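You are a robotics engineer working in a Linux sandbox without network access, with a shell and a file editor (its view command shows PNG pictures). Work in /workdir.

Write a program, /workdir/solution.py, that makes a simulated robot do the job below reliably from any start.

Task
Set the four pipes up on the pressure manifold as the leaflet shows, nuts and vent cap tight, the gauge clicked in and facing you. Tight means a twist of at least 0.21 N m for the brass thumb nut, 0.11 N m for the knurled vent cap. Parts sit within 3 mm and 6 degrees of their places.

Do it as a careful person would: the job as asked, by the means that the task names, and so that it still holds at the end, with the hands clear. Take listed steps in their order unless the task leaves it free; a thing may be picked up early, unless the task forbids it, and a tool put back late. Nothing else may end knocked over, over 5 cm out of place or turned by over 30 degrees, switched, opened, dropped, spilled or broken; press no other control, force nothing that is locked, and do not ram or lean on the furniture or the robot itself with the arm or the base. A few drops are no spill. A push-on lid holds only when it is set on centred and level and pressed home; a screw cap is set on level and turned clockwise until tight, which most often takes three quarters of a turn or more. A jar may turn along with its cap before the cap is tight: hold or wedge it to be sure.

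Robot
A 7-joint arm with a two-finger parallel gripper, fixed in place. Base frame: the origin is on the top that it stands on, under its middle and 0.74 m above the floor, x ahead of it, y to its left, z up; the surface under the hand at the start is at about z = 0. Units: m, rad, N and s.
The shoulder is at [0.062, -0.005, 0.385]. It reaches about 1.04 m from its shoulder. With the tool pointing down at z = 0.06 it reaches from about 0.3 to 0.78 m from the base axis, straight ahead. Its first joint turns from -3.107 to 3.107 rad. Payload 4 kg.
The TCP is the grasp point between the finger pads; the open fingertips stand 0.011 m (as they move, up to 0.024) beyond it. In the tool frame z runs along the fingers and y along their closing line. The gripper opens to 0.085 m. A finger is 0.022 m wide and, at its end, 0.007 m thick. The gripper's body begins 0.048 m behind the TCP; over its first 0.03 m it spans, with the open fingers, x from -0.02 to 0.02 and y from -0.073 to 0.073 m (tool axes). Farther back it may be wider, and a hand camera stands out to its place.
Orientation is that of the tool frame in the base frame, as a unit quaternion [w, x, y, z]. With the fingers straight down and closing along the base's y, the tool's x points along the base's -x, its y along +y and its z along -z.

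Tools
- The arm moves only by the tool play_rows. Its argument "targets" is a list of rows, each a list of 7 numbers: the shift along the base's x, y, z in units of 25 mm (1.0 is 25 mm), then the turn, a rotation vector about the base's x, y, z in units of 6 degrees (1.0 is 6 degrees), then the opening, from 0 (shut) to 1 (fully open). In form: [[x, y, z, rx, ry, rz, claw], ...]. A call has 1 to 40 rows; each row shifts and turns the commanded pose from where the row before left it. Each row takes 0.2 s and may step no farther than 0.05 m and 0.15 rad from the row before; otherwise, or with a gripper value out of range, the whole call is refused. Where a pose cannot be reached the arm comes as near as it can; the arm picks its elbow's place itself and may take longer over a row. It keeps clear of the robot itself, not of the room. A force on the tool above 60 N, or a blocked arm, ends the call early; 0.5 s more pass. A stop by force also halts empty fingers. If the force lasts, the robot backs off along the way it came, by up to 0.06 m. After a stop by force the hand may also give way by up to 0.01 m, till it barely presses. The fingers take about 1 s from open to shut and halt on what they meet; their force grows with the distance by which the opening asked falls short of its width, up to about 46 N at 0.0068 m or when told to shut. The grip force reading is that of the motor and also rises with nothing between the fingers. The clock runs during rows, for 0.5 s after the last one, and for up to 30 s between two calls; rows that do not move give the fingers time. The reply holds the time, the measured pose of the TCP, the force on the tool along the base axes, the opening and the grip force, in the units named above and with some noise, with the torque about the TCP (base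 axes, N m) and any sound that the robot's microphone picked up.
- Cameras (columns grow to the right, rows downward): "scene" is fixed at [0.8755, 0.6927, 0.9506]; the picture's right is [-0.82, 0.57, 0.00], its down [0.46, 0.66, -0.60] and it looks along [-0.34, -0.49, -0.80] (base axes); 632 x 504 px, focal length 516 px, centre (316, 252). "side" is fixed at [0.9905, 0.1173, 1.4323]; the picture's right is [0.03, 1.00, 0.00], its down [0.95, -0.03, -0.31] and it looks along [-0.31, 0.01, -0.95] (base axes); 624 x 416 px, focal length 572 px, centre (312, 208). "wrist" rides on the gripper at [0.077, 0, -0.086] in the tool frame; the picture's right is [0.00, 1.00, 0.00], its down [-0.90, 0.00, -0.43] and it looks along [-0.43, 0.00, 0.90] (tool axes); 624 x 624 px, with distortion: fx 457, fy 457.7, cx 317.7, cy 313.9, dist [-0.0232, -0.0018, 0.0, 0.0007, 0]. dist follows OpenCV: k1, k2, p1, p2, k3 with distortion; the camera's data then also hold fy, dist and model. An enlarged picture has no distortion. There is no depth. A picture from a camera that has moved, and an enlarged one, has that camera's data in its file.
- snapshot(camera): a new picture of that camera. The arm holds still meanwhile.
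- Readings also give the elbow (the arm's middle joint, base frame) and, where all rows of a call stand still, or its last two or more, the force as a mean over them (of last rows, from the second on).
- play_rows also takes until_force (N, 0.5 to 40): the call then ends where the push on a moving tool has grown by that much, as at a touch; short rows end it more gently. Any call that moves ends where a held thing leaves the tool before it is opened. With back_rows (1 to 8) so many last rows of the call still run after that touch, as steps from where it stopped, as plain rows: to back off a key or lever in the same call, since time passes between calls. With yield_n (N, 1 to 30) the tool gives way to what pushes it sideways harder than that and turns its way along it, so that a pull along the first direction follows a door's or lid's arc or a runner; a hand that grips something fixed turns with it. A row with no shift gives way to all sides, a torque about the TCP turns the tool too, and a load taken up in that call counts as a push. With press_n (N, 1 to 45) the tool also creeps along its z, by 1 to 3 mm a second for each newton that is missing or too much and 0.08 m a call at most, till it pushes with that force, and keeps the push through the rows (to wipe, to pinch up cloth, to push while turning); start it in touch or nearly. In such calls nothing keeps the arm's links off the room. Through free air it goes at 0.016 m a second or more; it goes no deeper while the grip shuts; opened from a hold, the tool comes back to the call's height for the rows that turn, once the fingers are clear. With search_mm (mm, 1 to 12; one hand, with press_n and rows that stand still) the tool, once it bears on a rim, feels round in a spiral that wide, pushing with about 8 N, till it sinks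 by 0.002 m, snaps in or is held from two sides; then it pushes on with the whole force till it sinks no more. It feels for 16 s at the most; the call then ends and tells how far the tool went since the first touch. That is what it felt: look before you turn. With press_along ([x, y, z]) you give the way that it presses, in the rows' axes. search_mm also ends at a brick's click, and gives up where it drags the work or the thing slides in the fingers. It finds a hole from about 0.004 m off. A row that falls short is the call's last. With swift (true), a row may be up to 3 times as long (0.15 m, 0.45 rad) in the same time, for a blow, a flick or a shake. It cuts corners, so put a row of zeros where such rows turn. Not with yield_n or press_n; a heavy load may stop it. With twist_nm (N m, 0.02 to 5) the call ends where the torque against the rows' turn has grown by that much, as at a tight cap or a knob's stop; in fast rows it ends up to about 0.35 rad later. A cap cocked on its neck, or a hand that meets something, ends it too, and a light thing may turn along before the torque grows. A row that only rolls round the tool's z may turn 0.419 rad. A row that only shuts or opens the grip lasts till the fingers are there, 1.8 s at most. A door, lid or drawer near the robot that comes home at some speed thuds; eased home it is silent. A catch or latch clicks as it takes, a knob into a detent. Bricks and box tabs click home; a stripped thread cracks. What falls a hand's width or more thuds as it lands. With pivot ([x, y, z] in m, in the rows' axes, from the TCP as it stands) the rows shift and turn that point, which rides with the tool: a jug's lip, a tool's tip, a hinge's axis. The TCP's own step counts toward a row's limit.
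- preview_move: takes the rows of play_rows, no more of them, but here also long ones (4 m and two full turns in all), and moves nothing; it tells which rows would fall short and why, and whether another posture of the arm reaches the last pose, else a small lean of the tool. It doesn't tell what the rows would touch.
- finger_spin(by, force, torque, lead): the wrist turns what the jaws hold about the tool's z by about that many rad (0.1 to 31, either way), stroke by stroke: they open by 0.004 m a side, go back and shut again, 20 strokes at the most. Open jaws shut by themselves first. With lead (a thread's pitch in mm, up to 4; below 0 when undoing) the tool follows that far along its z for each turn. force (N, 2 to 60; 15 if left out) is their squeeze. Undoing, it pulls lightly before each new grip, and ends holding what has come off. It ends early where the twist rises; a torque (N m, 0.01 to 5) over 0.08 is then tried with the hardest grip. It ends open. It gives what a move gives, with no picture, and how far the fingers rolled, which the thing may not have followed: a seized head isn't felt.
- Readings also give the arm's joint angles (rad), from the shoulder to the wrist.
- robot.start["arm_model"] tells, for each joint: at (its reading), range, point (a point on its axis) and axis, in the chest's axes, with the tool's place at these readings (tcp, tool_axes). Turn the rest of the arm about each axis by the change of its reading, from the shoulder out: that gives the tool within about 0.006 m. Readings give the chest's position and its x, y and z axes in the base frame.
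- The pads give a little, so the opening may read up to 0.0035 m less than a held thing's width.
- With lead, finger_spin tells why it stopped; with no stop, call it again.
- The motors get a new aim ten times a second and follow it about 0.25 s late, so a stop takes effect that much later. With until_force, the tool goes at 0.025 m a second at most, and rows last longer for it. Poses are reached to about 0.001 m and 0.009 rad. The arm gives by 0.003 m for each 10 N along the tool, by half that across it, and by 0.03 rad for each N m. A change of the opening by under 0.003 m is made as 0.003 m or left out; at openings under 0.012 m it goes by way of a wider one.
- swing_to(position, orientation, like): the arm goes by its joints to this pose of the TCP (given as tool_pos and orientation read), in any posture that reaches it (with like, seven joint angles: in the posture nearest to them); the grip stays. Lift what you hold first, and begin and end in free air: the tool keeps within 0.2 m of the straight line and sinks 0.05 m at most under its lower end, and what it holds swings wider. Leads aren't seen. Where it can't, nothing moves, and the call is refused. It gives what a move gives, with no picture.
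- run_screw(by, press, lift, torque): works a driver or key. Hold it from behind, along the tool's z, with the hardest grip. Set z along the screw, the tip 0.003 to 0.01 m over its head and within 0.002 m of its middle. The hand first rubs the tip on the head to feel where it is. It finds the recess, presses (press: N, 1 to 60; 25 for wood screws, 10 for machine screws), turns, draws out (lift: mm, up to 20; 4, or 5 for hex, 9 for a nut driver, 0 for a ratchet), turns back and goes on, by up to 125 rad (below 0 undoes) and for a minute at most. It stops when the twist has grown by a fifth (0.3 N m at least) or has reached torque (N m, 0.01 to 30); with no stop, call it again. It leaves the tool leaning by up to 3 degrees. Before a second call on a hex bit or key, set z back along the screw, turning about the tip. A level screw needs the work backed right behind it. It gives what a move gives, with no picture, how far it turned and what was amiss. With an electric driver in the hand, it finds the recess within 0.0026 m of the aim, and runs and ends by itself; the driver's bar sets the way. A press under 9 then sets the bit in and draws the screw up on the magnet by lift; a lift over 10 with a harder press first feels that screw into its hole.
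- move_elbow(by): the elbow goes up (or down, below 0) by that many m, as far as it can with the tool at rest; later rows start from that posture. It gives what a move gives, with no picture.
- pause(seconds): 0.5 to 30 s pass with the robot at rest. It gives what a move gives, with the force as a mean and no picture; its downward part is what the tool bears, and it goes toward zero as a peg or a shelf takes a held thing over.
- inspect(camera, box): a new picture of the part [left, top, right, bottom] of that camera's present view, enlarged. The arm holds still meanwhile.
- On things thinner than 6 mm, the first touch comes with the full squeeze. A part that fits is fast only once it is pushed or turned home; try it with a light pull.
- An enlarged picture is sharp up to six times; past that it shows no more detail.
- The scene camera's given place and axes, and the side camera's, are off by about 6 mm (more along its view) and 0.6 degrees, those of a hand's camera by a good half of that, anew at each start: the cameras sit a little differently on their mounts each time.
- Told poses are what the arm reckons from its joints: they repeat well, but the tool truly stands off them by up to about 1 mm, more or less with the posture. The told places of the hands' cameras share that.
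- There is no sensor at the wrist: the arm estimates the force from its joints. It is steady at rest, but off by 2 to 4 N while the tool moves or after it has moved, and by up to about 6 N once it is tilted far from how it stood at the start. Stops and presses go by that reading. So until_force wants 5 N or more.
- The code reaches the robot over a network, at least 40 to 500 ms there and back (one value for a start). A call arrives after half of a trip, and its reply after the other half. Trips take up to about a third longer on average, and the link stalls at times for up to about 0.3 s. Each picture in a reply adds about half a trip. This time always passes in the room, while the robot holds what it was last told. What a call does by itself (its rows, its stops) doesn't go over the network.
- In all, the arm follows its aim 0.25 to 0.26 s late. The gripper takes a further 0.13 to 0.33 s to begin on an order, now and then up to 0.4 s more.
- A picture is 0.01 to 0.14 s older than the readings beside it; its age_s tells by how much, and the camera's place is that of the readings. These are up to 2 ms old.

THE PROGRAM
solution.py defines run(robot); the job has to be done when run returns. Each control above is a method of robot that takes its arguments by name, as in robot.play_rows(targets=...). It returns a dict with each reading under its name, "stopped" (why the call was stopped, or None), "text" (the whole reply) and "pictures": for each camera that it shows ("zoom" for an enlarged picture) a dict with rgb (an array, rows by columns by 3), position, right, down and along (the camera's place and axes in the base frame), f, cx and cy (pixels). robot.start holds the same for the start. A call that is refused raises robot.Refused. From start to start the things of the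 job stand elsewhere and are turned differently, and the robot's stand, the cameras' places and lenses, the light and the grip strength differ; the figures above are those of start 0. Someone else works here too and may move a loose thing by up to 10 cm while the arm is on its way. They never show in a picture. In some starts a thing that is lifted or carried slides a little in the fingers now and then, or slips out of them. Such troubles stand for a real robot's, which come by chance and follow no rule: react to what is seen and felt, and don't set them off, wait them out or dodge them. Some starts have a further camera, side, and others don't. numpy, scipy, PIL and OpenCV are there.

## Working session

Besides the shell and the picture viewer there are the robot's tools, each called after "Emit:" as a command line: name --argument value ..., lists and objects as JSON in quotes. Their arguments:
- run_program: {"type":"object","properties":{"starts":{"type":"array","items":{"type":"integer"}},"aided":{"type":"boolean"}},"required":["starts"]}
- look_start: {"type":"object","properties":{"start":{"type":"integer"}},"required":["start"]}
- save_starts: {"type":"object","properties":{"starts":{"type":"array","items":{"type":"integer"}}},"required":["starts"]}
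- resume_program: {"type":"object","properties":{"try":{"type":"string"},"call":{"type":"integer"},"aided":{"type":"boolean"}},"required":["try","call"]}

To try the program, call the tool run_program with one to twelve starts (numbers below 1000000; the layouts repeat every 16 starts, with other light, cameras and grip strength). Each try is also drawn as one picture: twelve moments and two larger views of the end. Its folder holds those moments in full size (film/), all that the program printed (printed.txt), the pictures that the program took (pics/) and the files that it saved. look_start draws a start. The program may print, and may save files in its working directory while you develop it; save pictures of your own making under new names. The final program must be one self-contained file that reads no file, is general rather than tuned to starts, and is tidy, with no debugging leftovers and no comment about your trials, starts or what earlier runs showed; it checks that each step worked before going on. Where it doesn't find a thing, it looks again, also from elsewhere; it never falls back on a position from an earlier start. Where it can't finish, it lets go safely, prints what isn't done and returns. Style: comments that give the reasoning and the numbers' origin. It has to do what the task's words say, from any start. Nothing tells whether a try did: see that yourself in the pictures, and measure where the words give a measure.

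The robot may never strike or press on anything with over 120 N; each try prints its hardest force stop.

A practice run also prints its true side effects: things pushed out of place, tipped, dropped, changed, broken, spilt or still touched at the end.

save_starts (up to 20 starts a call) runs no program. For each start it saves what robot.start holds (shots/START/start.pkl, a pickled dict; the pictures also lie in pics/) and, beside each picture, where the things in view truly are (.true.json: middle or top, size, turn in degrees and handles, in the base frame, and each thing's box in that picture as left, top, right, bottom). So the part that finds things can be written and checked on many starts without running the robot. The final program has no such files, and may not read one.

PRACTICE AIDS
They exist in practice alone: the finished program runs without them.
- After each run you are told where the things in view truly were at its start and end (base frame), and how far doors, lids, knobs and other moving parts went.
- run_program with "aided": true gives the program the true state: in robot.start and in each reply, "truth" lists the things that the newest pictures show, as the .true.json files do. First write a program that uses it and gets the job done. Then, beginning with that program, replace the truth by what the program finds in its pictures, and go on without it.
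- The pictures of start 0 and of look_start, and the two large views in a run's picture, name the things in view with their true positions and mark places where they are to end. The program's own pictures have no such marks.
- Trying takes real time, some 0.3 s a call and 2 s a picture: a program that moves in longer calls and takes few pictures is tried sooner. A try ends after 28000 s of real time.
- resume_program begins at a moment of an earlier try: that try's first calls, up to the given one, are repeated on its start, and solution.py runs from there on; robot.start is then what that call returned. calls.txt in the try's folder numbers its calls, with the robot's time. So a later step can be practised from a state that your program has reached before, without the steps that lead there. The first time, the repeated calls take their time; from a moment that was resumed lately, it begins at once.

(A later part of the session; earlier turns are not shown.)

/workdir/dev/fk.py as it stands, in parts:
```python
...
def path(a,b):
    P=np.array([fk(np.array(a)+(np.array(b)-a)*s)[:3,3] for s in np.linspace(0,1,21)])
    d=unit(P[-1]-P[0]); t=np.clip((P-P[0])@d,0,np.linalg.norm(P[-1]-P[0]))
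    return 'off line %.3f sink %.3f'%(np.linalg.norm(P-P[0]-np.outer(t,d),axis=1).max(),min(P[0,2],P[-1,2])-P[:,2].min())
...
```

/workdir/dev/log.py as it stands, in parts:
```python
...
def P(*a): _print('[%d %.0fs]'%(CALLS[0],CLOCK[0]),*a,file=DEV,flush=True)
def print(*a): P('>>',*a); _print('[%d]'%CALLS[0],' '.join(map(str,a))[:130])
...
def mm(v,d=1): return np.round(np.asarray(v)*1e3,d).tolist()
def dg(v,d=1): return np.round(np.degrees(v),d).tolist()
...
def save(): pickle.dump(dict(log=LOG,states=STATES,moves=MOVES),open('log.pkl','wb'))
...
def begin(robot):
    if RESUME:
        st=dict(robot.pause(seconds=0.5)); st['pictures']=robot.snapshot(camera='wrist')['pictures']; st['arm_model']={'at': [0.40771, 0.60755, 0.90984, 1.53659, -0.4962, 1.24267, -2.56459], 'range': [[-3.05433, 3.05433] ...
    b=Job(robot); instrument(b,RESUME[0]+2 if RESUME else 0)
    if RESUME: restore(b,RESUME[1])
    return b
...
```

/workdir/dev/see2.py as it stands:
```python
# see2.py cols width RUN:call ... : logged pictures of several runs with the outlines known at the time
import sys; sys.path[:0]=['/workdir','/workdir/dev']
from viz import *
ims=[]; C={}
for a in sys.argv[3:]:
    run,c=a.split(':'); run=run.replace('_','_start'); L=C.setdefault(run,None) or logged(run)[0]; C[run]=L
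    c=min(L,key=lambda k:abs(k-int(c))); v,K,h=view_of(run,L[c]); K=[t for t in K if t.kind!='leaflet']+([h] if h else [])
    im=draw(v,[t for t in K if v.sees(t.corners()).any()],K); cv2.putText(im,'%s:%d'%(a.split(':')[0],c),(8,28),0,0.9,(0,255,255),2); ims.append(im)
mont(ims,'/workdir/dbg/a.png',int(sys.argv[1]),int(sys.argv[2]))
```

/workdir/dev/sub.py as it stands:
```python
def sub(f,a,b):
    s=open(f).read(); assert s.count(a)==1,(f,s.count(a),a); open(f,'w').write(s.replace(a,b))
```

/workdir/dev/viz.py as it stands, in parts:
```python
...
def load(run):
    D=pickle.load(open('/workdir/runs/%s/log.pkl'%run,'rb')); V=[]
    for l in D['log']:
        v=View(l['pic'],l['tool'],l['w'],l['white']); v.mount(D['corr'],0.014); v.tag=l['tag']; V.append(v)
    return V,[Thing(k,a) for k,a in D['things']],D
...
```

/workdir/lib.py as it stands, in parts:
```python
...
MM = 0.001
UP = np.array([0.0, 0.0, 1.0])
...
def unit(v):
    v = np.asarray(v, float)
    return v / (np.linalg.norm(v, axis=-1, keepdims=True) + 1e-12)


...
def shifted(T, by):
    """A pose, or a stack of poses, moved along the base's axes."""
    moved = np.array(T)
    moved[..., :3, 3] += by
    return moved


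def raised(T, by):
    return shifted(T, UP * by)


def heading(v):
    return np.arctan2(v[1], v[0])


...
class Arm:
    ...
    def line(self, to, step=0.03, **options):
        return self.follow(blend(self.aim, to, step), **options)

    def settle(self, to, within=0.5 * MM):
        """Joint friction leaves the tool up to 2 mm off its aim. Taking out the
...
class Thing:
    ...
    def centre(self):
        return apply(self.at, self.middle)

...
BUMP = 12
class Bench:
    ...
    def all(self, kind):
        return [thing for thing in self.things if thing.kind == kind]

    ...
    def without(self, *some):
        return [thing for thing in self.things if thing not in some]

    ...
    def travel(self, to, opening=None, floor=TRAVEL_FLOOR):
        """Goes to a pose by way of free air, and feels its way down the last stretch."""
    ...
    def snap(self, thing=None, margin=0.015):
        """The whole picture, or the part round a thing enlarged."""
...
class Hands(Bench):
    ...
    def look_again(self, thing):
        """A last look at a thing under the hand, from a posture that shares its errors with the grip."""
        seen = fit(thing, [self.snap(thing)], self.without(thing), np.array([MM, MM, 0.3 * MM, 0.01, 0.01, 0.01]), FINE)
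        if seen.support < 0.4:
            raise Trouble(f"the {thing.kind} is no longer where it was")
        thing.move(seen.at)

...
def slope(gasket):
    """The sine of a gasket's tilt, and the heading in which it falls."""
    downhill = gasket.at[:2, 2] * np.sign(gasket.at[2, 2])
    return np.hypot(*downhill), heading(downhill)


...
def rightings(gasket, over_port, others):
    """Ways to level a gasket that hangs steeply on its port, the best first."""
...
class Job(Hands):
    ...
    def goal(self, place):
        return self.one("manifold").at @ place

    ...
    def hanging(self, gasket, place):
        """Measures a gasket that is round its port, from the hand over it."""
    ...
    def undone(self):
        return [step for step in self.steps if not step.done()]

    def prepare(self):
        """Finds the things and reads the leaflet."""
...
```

View /workdir/dbg/a.png

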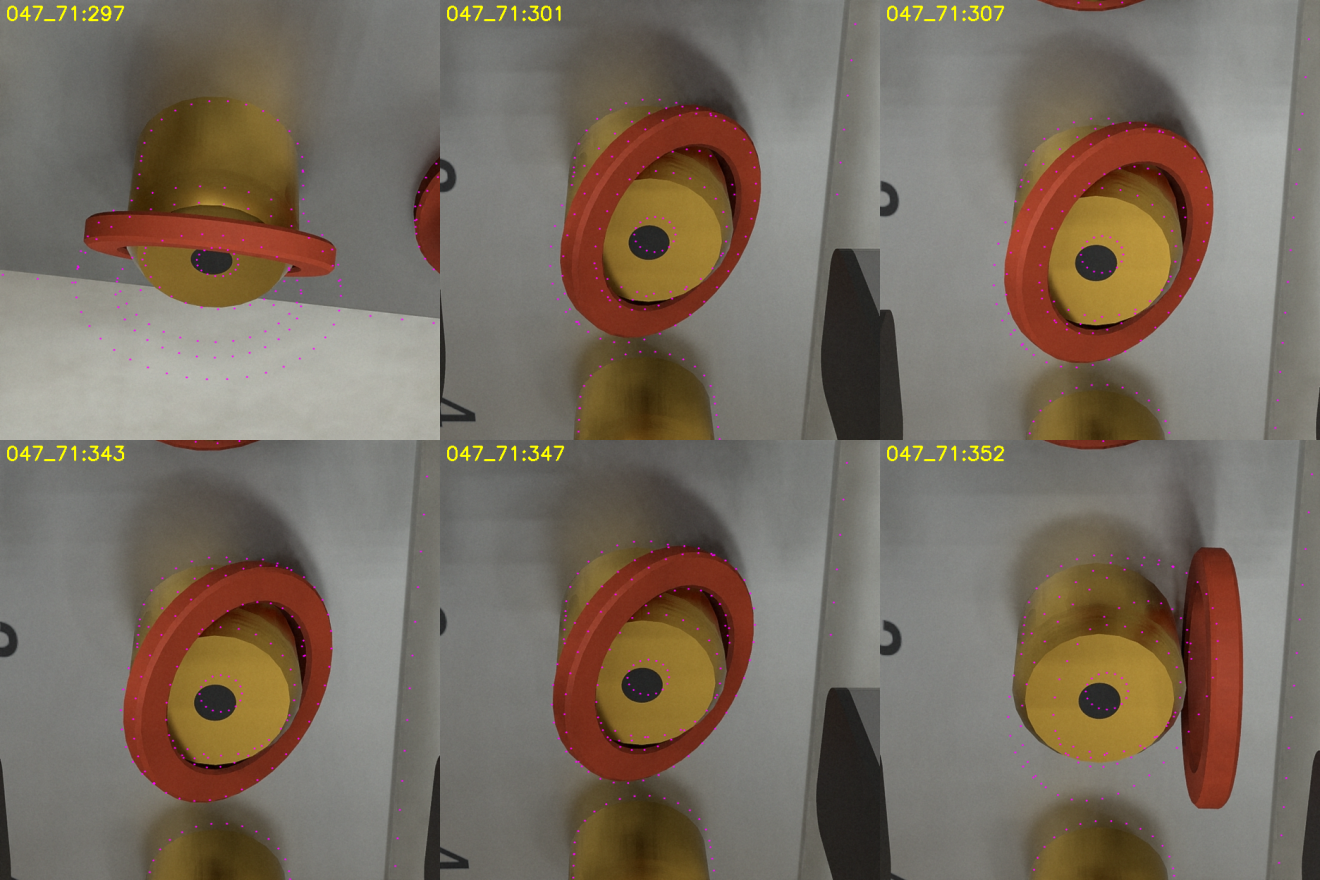

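```bash
cd /workdir; cat build.py; sed -n 120,200p dev/log.py; cat src/20_arm.py
```

```text
import sys,glob,pickle
import numpy as np
# build.py [dev tail [RUN CALL]]: src/*.py -> lib.py and solution.py (+ dev/log.py + tail; with RUN CALL the logged state is embedded)
parts=[open(f).read().rstrip()+'\n' for f in sorted(glob.glob('/workdir/src/*.py'))]
text='\n\n'.join(parts)
open('/workdir/lib.py','w').write(text)
def plain(x):
    if isinstance(x,np.ndarray): return x.tolist()
    if isinstance(x,dict): return {k:plain(v) for k,v in x.items()}
    if isinstance(x,(list,tuple)): return [plain(v) for v in x]
    return x.item() if isinstance(x,np.generic) else x
if len(sys.argv)>1:
    text+='\n\n'+open('/workdir/dev/log.py').read()
    if len(sys.argv)>2:
        st=pickle.load(open('/workdir/runs/%s/log.pkl'%sys.argv[2],'rb'))['states'][int(sys.argv[3])]
        text+='\nRESUME=(%s,%r)\n'%(sys.argv[3],plain(st))
    else: text+='\nRESUME=None\n'
    text+='\n\n'+open(sys.argv[1]).read()
open('/workdir/solution.py','w').write(text)
                if o: P('  ',t.kind,'off',mm(min(np.linalg.norm((c-t.centre())[:2]) for c in o)),'sup %.2f'%getattr(t,'support',0))
        checkpoint(b,'survey')
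    else:
        b.steps=leaflet_steps(ORDER)
        for s in b.steps:
            for t in b.all(s.kind):
                if t.seated and b.offset(t,s.place)[0]<0.01: s.part=t; s.fastened=True
    SURVEYED[0]=True
def verdict(b):
    T=TRUTH.get('now') or []; m=[x for x in T if 'manifold' in x['name']]
    if not m: return
    M=b.one('manifold').at.copy(); M[:2,3]=m[0]['centre'][:2]; M[2,3]=0; out=[]
    for s in b.steps:
        g=apply(M@s.place,Thing(s.kind,np.eye(4)).middle); tt=[x for x in T if s.kind.split()[0] in x['name'] and np.linalg.norm(x['centre']-g)<0.02]
        if tt: d=tt[0]['centre']-g; out.append('%s %.1f/%.1f/%s'%(s.kind[:3],1e3*np.hypot(*d[:2]),1e3*d[2],tt[0].get('tilt')))
    P('TRUE aside/over/tilt',' '.join(out))
def phantoms(b):
    for name,kind,place in steps(ORDER)[:15]:
        t=Thing(kind,b.goal(place)); t.seated=True; b.things.append(t)
def Z(b,tool): return 'dz %.1f dxy %s F %s T %s w %.1f'%((b.arm.tool[2,3]-tool[2,3])*1e3,mm((b.arm.tool-tool)[:2,3]),np.round(b.arm.force,1).tolist(),np.round(b.arm.torque,2).tolist(),b.arm.width*1e3)
# ---------------------------------------------------------------------------
# The arm and the hand
# ---------------------------------------------------------------------------

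# Link lengths from robot.start["arm_model"]; WRIST runs from joint 6 to the TCP.
SHOULDER = np.array([0.06, 0.0, 0.385])
UPPER_ARM, FOREARM, WRIST = 0.4208, 0.3143, 0.3095
FULL_OPEN = 0.085
# The wrist camera in the tool frame: its columns are right, down and along.
LENS = pose((0.077, 0, -0.086), np.array([[0, 1, 0], [-0.9025, 0, -0.4308], [-0.4308, 0, 0.9025]]).T)
DOWN = np.diag([1.0, -1.0, -1.0])


def tip(width):
    """How far the fingertips stand beyond the TCP. They swing on a 57 mm link,
    from 11 mm when open to 24 mm when shut."""
    return -0.0327 + np.sqrt(0.05715 ** 2 - (width / 2 - 0.0049) ** 2)


def hand_solids(width):
    """Fingers and palm in the tool frame, as the cameras show them."""
    w, t = width / MM / 2, tip(width) / MM
    solids = [Block((-20, -38, -49), (20, 38, -102))]
    for s in (-1, 1):
        solids += [Block((-11, s * w, t), (11, s * (w + 7), t - 38)),
                   Block((-9, s * (w + 7), t - 7), (9, s * (w + 13), t - 45)),
                   Block((-14, s * w, t - 45), (14, s * (w + 32), -75)),
                   Block((-20, s * 30, -66), (20, s * (66 + w / 5), -95))]
    return solids


def skin(block, step):
    """Points on the faces of a block, about step apart."""
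    spans = [np.linspace(lo, hi, int(np.ceil((hi - lo) / step)) + 1) for lo, hi in zip(block.low, block.high)]
    points = np.stack(np.meshgrid(*spans), -1).reshape(-1, 3)
    return points[(np.isclose(points, block.low) | np.isclose(points, block.high)).any(axis=1)]


def sleeve(radius, start, end, step):
    a, z = np.meshgrid(np.arange(0, 2 * np.pi, step / radius), np.arange(start, end, -step))
    return np.c_[radius * np.cos(a.ravel()), radius * np.sin(a.ravel()), z.ravel()]


# What rides behind the palm: the gripper's round body, its plug, the camera
# with its strut, the vision module and the wrist itself.
HAND_BACK = np.vstack([sleeve(0.038, -0.102, -0.14, 0.012), sleeve(0.048, -0.14, -0.35, 0.025),
                       skin(Block((-55, -20, -84), (-32, 20, -121)), 0.011),
                       skin(Block((62, -14, -83), (98, 14, -117)), 0.01),
                       skin(Block((30, -6, -96), (62, 6, -117)), 0.012),
                       skin(Block((40, -46, -138), (76, 46, -168)), 0.02)])


@functools.lru_cache(None)
def hand_points(width):
    solids = hand_solids(width)
    return np.vstack([HAND_BACK] + [skin(b, 0.0045 if b.high[2] > -0.01 else 0.008) for b in solids])


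def posture(tools):
    """The arm at each of the tool poses, with its elbow up: the places of wrist
    and elbow, and a cost that grows as the joints near their stops."""
    rot = tools[:, :3, :3]
    wrist = tools[:, :3, 3] - WRIST * rot[:, :, 2]
    way = wrist - SHOULDER
    span, flat = np.linalg.norm(way, axis=1), np.hypot(way[:, 0], way[:, 1])
    out = np.c_[way[:, :2] / flat[:, None], 0 * flat]
    cosine = (FOREARM ** 2 + span ** 2 - UPPER_ARM ** 2) / (2 * FOREARM * span)
    slope = (np.arctan2(way[:, 2], flat) - np.arccos(np.clip(cosine, -1, 1)))[:, None]
    along = np.cos(slope) * out + np.sin(slope) * UP
    over = np.cos(slope) * UP - np.sin(slope) * out
    elbow = wrist - FOREARM * along
    rel = np.stack([over, np.cross(along, over), along], 1) @ rot
    bend = np.arccos(np.clip(rel[:, 2, 2], -1, 1))
    roll = np.arctan2(rel[:, 1, 0] - rel[:, 0, 1], rel[:, 0, 0] + rel[:, 1, 1])
    # Joint 4 allows spans of 0.243 to 0.735 m, joint 6 2.04 rad and joint 7 3.05 rad.
    # An upper arm that stands upright may tip over backward, where joint 1 runs out.
    forward = ((elbow - SHOULDER) * out).sum(axis=1)
    limits = np.array([ramp(span, 0.3, 0.27), ramp(span, 0.69, 0.725), ramp(forward, 0.1, 0.06),
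                       ramp(bend, 1.6, 1.85), ramp(np.abs(roll), 2.3, 2.7)])
    # A wrist that is straight, or bent outward, may come out of it wound up by half a turn.
    straight = ramp(-rel[:, 0, 2], 0.4, 0.1)
    return wrist, elbow, np.where(limits.max(axis=0) < 1, 0.3 * (limits.sum(axis=0) + straight) + 0.03 * roll ** 2, np.inf)


def to_polar(T):
    """A tool pose as radius, azimuth, height, lean (two numbers) and roll, the
    last three taken from the arm's own plane. Blending these never winds the
    wrist past its stop. Roll 0 has the camera on the far side."""
    way = T[:3, 3] - SHOULDER
    rot = turn(-UP * heading(way)) @ T[:3, :3]
    lean = turn_onto(-UP, rot[:, 2])
    return np.r_[np.hypot(way[0], way[1]), heading(way), T[2, 3], turn_of(lean)[:2], heading(lean.T @ rot[:, 0])]


def from_polar(polar):
    radius, azimuth, z, lean_x, lean_y, roll = polar
    swing = turn(UP * azimuth)
    return pose(SHOULDER * (1, 1, 0) + swing @ (radius, 0, z),
                swing @ turn((lean_x, lean_y, 0)) @ turn(UP * roll) @ DOWN)


def blend(a, b, step, turn_step=0.12):
    """The poses of a straight move from a to b, one for each row."""
    shift, spin = b[:3, 3] - a[:3, 3], turn_of(b[:3, :3] @ a[:3, :3].T)
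    n = int(max(1, np.ceil(np.linalg.norm(shift) / step), np.ceil(np.linalg.norm(spin) / turn_step)))
    return [pose(a[:3, 3] + shift * k / n, turn(spin * k / n) @ a[:3, :3]) for k in range(1, n + 1)]


class Arm:
    """Rows count from the commanded pose, so that pose is kept here as `aim`,
    beside the measured one, `tool`."""

    def __init__(self, robot):
        self.robot = robot
        self.model = robot.start["arm_model"]
        self.read(robot.start)
        self.aim = self.tool
        self.opening = self.width
        self.heard = ""

    def read(self, reply):
        w, x, y, z = reply["orientation"]
        self.tool = pose(reply["tool_pos"], Rotation.from_quat([x, y, z, w]).as_matrix())
        self.width = reply["grip_width"]
        self.force = np.array(reply["force"])
        self.torque = np.array(reply["wrist_torque"])
        self.joints = reply["joint angles"]

    def call(self, name, **arguments):
        try:
            reply = getattr(self.robot, name)(**arguments)
        except self.robot.Refused as refusal:
            raise Trouble(f"{name} was refused ({refusal})")
        if "tool_pos" in reply:
            self.read(reply)
        self.heard += str(reply.get("heard") or "")
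        return reply

    def rows(self, poses, openings=None):
        rows = []
        for a, b, opening in zip([self.aim] + poses, poses, openings or [self.opening] * len(poses)):
            spin = turn_of(b[:3, :3] @ a[:3, :3].T) / np.radians(6)
            rows.append([float(v) for v in (*(b - a)[:3, 3] / 0.025, *spin, min(opening / FULL_OPEN, 1))])
        return rows

    def follow(self, poses, openings=None, **options):
        """Plays one row for each pose. Returns why it stopped early, or None."""
        for k in range(0, len(poses), 40):
            some = openings and openings[k:k + 40]
            self.reply = self.call("play_rows", targets=self.rows(poses[k:k + 40], some), **options)
            self.aim, self.opening = poses[k:k + 40][-1], some[-1] if some else self.opening
            if self.reply["stopped"]:
                self.aim = self.tool
                return self.reply["stopped"]
        return None

    def reaches(self, poses):
        """Asks the robot whether it can follow the poses."""
        some = poses[::-1][::len(poses) // 30 + 1][::-1]
        try:
            return "fall short" not in self.call("preview_move", targets=self.rows(some))["text"]
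        except Trouble:
            return False

    def polar(self):
        """The aim in polar form, with a roll of near half a turn on the side where joint 7 stands."""
        polar = to_polar(self.aim)
        if abs(polar[5]) > 2 and polar[5] * self.joints[6] < 0:
            polar[5] += 2 * np.pi * np.sign(self.joints[6])
        return polar

    def line(self, to, step=0.03, **options):
        return self.follow(blend(self.aim, to, step), **options)

    def settle(self, to, within=0.5 * MM):
        """Joint friction leaves the tool up to 2 mm off its aim. Taking out the
        whole error at once only overshoots, so 70 % goes in each round."""
        for _ in range(4):
            error, spin = (to - self.tool)[:3, 3], turn_of(to[:3, :3] @ self.tool[:3, :3].T)
            if np.abs(error).max() < within and np.linalg.norm(spin) < 12 * within:
                break
            aim = pose(self.aim[:3, 3] + 0.7 * error, turn(0.7 * spin) @ self.aim[:3, :3])
            self.line(aim, max(np.linalg.norm(error) / 3, 0.2 * MM))
        self.aim = to

    def square_up(self):
        """Swinging about, the elbow drifts sideways. Kept up, it clears the
        table, and the arm's errors are much the same each time."""
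        if abs(self.joints[2]) > 0.3:
            self.call("move_elbow", by=0.3)
        self.aim = self.tool

    def wound(self):
        """Whether the wrist is out of its usual bend, where joint 5 may run into its stop."""
        return self.joints[5] < 0.1 or abs(self.joints[4]) > 2

    def tool_at(self, joints):
        """The tool's pose at some joint angles."""
        T = pose(SHOULDER * UP)
        for point, axis, reading, angle in zip(self.model["point"], self.model["axis"], self.model["at"], joints):
            T = T @ pose(point, turn(unit(np.array(axis)) * (angle - reading))) @ pose(-np.array(point))
        return T @ pose(self.model["tcp"], np.array(self.model["tool_axes"]).T)

    def swing(self, joints):
        """Goes to some joint angles. A long swing may be refused, so no joint turns over 0.6 rad at a time."""
        steps = int(np.abs(np.subtract(joints, self.joints)).max() / 0.6) + 1
        for like in np.linspace(self.joints, joints, steps + 1)[1:]:
            to = self.tool_at(like)
            x, y, z, w = Rotation.from_matrix(to[:3, :3]).as_quat().tolist()
            try:
                self.call("swing_to", position=to[:3, 3].tolist(), orientation=[w, x, y, z], like=like.tolist())
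            except Trouble:
                self.line(to)
            self.aim = self.tool

    def grip(self, opening):
        self.follow([self.aim], [opening])
```

```bash
cd /workdir; python - <<'EOF'
import sys; sys.path[:0]=['dev']
from sub import sub
sub('build.py',"""st=pickle.load(open('/workdir/runs/%s/log.pkl'%sys.argv[2],'rb'))['states'][int(sys.argv[3])]""",
"""D=pickle.load(open('/workdir/runs/%s/log.pkl'%sys.argv[2],'rb')); st={**{l['call']:l['state'] for l in D['log']},**D['states']}[int(sys.argv[3])]""")
EOF
cat > dev/t_right.py <<'EOF'
def tr(name,near):
    tt=[x for x in TRUTH['now'] if name in x['name']]
    return min(tt,key=lambda x:np.linalg.norm(x['centre']-near)) if tt else None
def run(robot):
    b=begin(robot); prepare(b); arm=b.arm
    try:
        step=b.undone()[0]; place=step.place
        g=min(b.all('gasket'),key=lambda x:np.linalg.norm(x.centre()-b.goal(place)[:3,3])); b.hanging(g,place)
        push=rightings(g,raised(b.goal(place),0.021),b.without(g))[0]; centre=g.centre()
        b.travel(raised(push.tools[0],0.035),push.opening); arm.settle(raised(push.tools[0],0.035),MM); b.look_again(g)
        start=shifted(push.tools,g.centre()-centre)[0]; fw=unit((push.tools[1]-push.tools[0])[:3,3]); sd=np.cross(UP,fw)
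        arm.line(start,0.004,until_force=BUMP); arm.settle(start,0.4*MM)
        c0=np.array(tr('gasket',centre)['centre']); s0=np.array(tr('manifold',centre)['centre']); c=c0
        P('gasket',mm(c0),'dir',dg(heading(fw),0),'downhill',dg(slope(g)[1],0),'port',mm(b.goal(place)[:3,3]))
        for x,z in PATH:
            arm.line(shifted(start,fw*(x+3)*MM+UP*(z+18)*MM),MM)
            t=tr('gasket',c); c=np.array(t['centre']); s=np.array(tr('manifold',s0)['centre'])-s0
            P('aim',x,z,'pad %.1f z %.1f ring %.1f %.1f z %.1f tilt %s man %.1f %.1f'%((arm.tool-start)[:3,3]@fw*1e3-3,(arm.tool-start)[2,3]*1e3-18,(c-c0)@fw*1e3,(c-c0)@sd*1e3,c[2]*1e3,t['tilt'],s@fw*1e3,s@sd*1e3))
            if z in (-18,-10,-2) and x>1: b.snap(g)
        arm.line(raised(arm.aim,0.03)); b.hanging(g,place)
    except Trouble as e: print('GIVING UP',e)
    finally: save()
PATH=[(x,-18) for x in (-1,0,1,2,3)]+[(3,z) for z in range(-16,3,2)]+[(1,2),(-1,2),(-4,2)]
EOF
python build.py dev/t_right.py 047_start71 297; sed -n 295,299p runs/047_start71/calls.txt
```

```text
295 489.8 s play_rows
296 491.8 s play_rows
297 492.2 s inspect
298 493.0 s preview_move
299 498.4 s play_rows
```

Emit:
resume_program --try "047_start71" --call 297 --aided true

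```text
start 71: the program ran to its end; ended at 534 s after 32 calls; force stops 0; side effects: none; picture: runs/048_start71/film.png
truly, at the start (base frame, m): pressure manifold middle [0.49, 0.05, 0.077], turned 90.0 degrees; flat gasket middle [0.605, -0.185, 0.022], turned 90.0 degrees; blue test pipe middle [0.674, -0.368, 0.045], turned -54.0 degrees; brass stopper middle [0.5, -0.406, 0.019], turned 178.0 degrees; flat gasket middle [0.535, -0.185, 0.022], turned 90.0 degrees; green test pipe middle [0.509, -0.12, 0.045], turned -107.0 degrees; brass stopper middle [0.535, -0.26, 0.028], turned 90.0 degrees; flat gasket middle [0.465, -0.185, 0.022], turned 90.0 degrees; black test pipe middle [0.642, 0.084, 0.045], turned 120.0 degrees; brass stopper middle [0.463, -0.276, 0.028], turned 169.0 degrees; flat gasket middle [0.395, -0.185, 0.022], turned 90.0 degrees; yellow test pipe middle [0.619, -0.069, 0.045], turned -89.0 degrees; brass stopper middle [0.445, -0.449, 0.02], turned -108.0 degrees; clamp yoke middle [0.528, 0.301, 0.025], turned -176.0 degrees; brass thumb nut middle [0.633, 0.369, 0.016], turned -137.0 degrees; brass thumb nut middle [0.521, 0.364, 0.016], turned -117.0 degrees
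truly, at the end (base frame, m): pressure manifold middle [0.49, 0.05, 0.077], turned 90.0 degrees; flat gasket middle [0.466, 0.025, 0.023], turned 84.0 degrees; blue test pipe middle [0.674, -0.368, 0.045], turned -54.0 degrees; brass stopper middle [0.5, -0.406, 0.019], turned 177.0 degrees; flat gasket middle [0.527, -0.198, 0.022], turned 92.0 degrees; green test pipe middle [0.509, -0.12, 0.045], turned -107.0 degrees; brass stopper middle [0.53, -0.273, 0.028], turned 92.0 degrees; flat gasket middle [0.461, 0.075, 0.036], turned 90.0 degrees; black test pipe middle [0.642, 0.084, 0.045], turned 120.0 degrees; brass stopper middle [0.459, -0.292, 0.028], turned 171.0 degrees; flat gasket middle [0.466, -0.025, 0.023], turned 95.0 degrees; yellow test pipe middle [0.619, -0.069, 0.045], turned -89.0 degrees; brass stopper middle [0.445, -0.449, 0.02], turned -108.0 degrees; clamp yoke middle [0.528, 0.301, 0.025], turned -176.0 degrees; brass thumb nut middle [0.633, 0.369, 0.016], turned -137.0 degrees; brass thumb nut middle [0.521, 0.364, 0.016], turned -117.0 degrees
[329] GIVING UP the gasket isn't round its port
```

```bash
cd /workdir; cat runs/048_start71/dev.txt;  python dev/see2.py 3 440 048_71:300 048_71:309 048_71:311 048_71:313 048_71:318 048_71:329
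```

```text
[300 0s]   TRUTH new place flat gasket [466.0, 25.0, 23.0] tilt 0
[300 0s]   TRUTH new place blue test pipe [674.0, -368.0, 45.0] tilt 0
[300 0s]   TRUTH new place brass stopper [500.0, -406.0, 19.0] tilt 61
[300 0s]   TRUTH new place flat gasket [527.0, -198.0, 22.0] tilt 0
[300 0s]   TRUTH new place green test pipe [509.0, -120.0, 45.0] tilt 0
[300 0s]   TRUTH new place brass stopper [530.0, -273.0, 28.0] tilt 0
[300 0s]   TRUTH new place flat gasket [463.0, 75.0, 36.0] tilt 38
[300 0s]   TRUTH new place black test pipe [642.0, 84.0, 45.0] tilt 0
[300 0s]   TRUTH new place brass stopper [459.0, -292.0, 28.0] tilt 0
[300 0s]   TRUTH new place flat gasket [466.0, -25.0, 23.0] tilt 0
[300 0s]   TRUTH new place yellow test pipe [619.0, -69.0, 45.0] tilt 0
[300 0s]   TRUTH new place brass stopper [445.0, -449.0, 20.0] tilt 0
[300 0s]   TRUTH new place clamp yoke [528.0, 301.0, 25.0] tilt 0
[300 0s]   TRUTH new place brass thumb nut [633.0, 369.0, 16.0] tilt 0
[300 0s]   TRUTH new place brass thumb nut [521.0, 364.0, 16.0] tilt 0
[300 0s]   hanging [1.0, 15.6] tilt 37.2 err [0.9, -0.7, 2.0] tilt 38
[305 508s] gasket [463.0, 75.0, 36.0] dir -0.0 downhill 180.0 port [464.7, 73.6, 20.8]
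[306 509s] aim -1 -18 pad -1.0 z -18.4 ring 0.0 0.0 z 36.0 tilt 38 man 0.0 0.0
[307 510s] aim 0 -18 pad 0.6 z -18.2 ring 0.0 0.0 z 36.0 tilt 38 man 0.0 0.0
[308 511s] aim 1 -18 pad 0.5 z -18.3 ring 0.0 0.0 z 36.0 tilt 38 man 0.0 0.0
[309 512s] aim 2 -18 pad 2.7 z -18.2 ring -2.0 -1.0 z 36.0 tilt 50 man 0.0 0.0
[311 513s] aim 3 -18 pad 3.2 z -18.0 ring -2.0 -1.0 z 36.0 tilt 49 man 0.0 0.0
[313 515s] aim 3 -16 pad 3.4 z -15.9 ring -2.0 -0.0 z 36.0 tilt 48 man 0.0 0.0
[314 517s] aim 3 -14 pad 3.4 z -13.8 ring -2.0 -0.0 z 36.0 tilt 48 man 0.0 0.0
[315 518s] aim 3 -12 pad 3.1 z -11.6 ring -2.0 -0.0 z 36.0 tilt 48 man 0.0 0.0
[316 519s] aim 3 -10 pad 3.5 z -9.8 ring -2.0 -0.0 z 36.0 tilt 48 man 0.0 0.0
[318 521s] aim 3 -8 pad 3.3 z -8.0 ring -2.0 -0.0 z 36.0 tilt 48 man 0.0 0.0
[319 522s] aim 3 -6 pad 3.1 z -5.6 ring -2.0 -0.0 z 36.0 tilt 48 man 0.0 0.0
[320 524s] aim 3 -4 pad 3.2 z -3.7 ring -2.0 -0.0 z 36.0 tilt 48 man 0.0 0.0
[321 525s] aim 3 -2 pad 3.2 z -1.5 ring -2.0 -0.0 z 36.0 tilt 48 man 0.0 0.0
[323 527s] aim 3 0 pad 3.5 z 0.5 ring -2.0 -0.0 z 36.0 tilt 48 man 0.0 0.0
[324 528s] aim 3 2 pad 3.5 z 2.4 ring -2.0 -0.0 z 36.0 tilt 48 man 0.0 0.0
[325 530s] aim 1 2 pad 0.9 z 3.1 ring -2.0 -0.0 z 36.0 tilt 48 man 0.0 0.0
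[326 531s] aim -1 2 pad -0.4 z 2.9 ring -2.0 -0.0 z 36.0 tilt 48 man 0.0 0.0
[327 532s] aim -4 2 pad -3.5 z 2.6 ring -2.0 -0.0 z 36.0 tilt 48 man 0.0 0.0
[329 533s] >> GIVING UP the gasket isn't round its port
```

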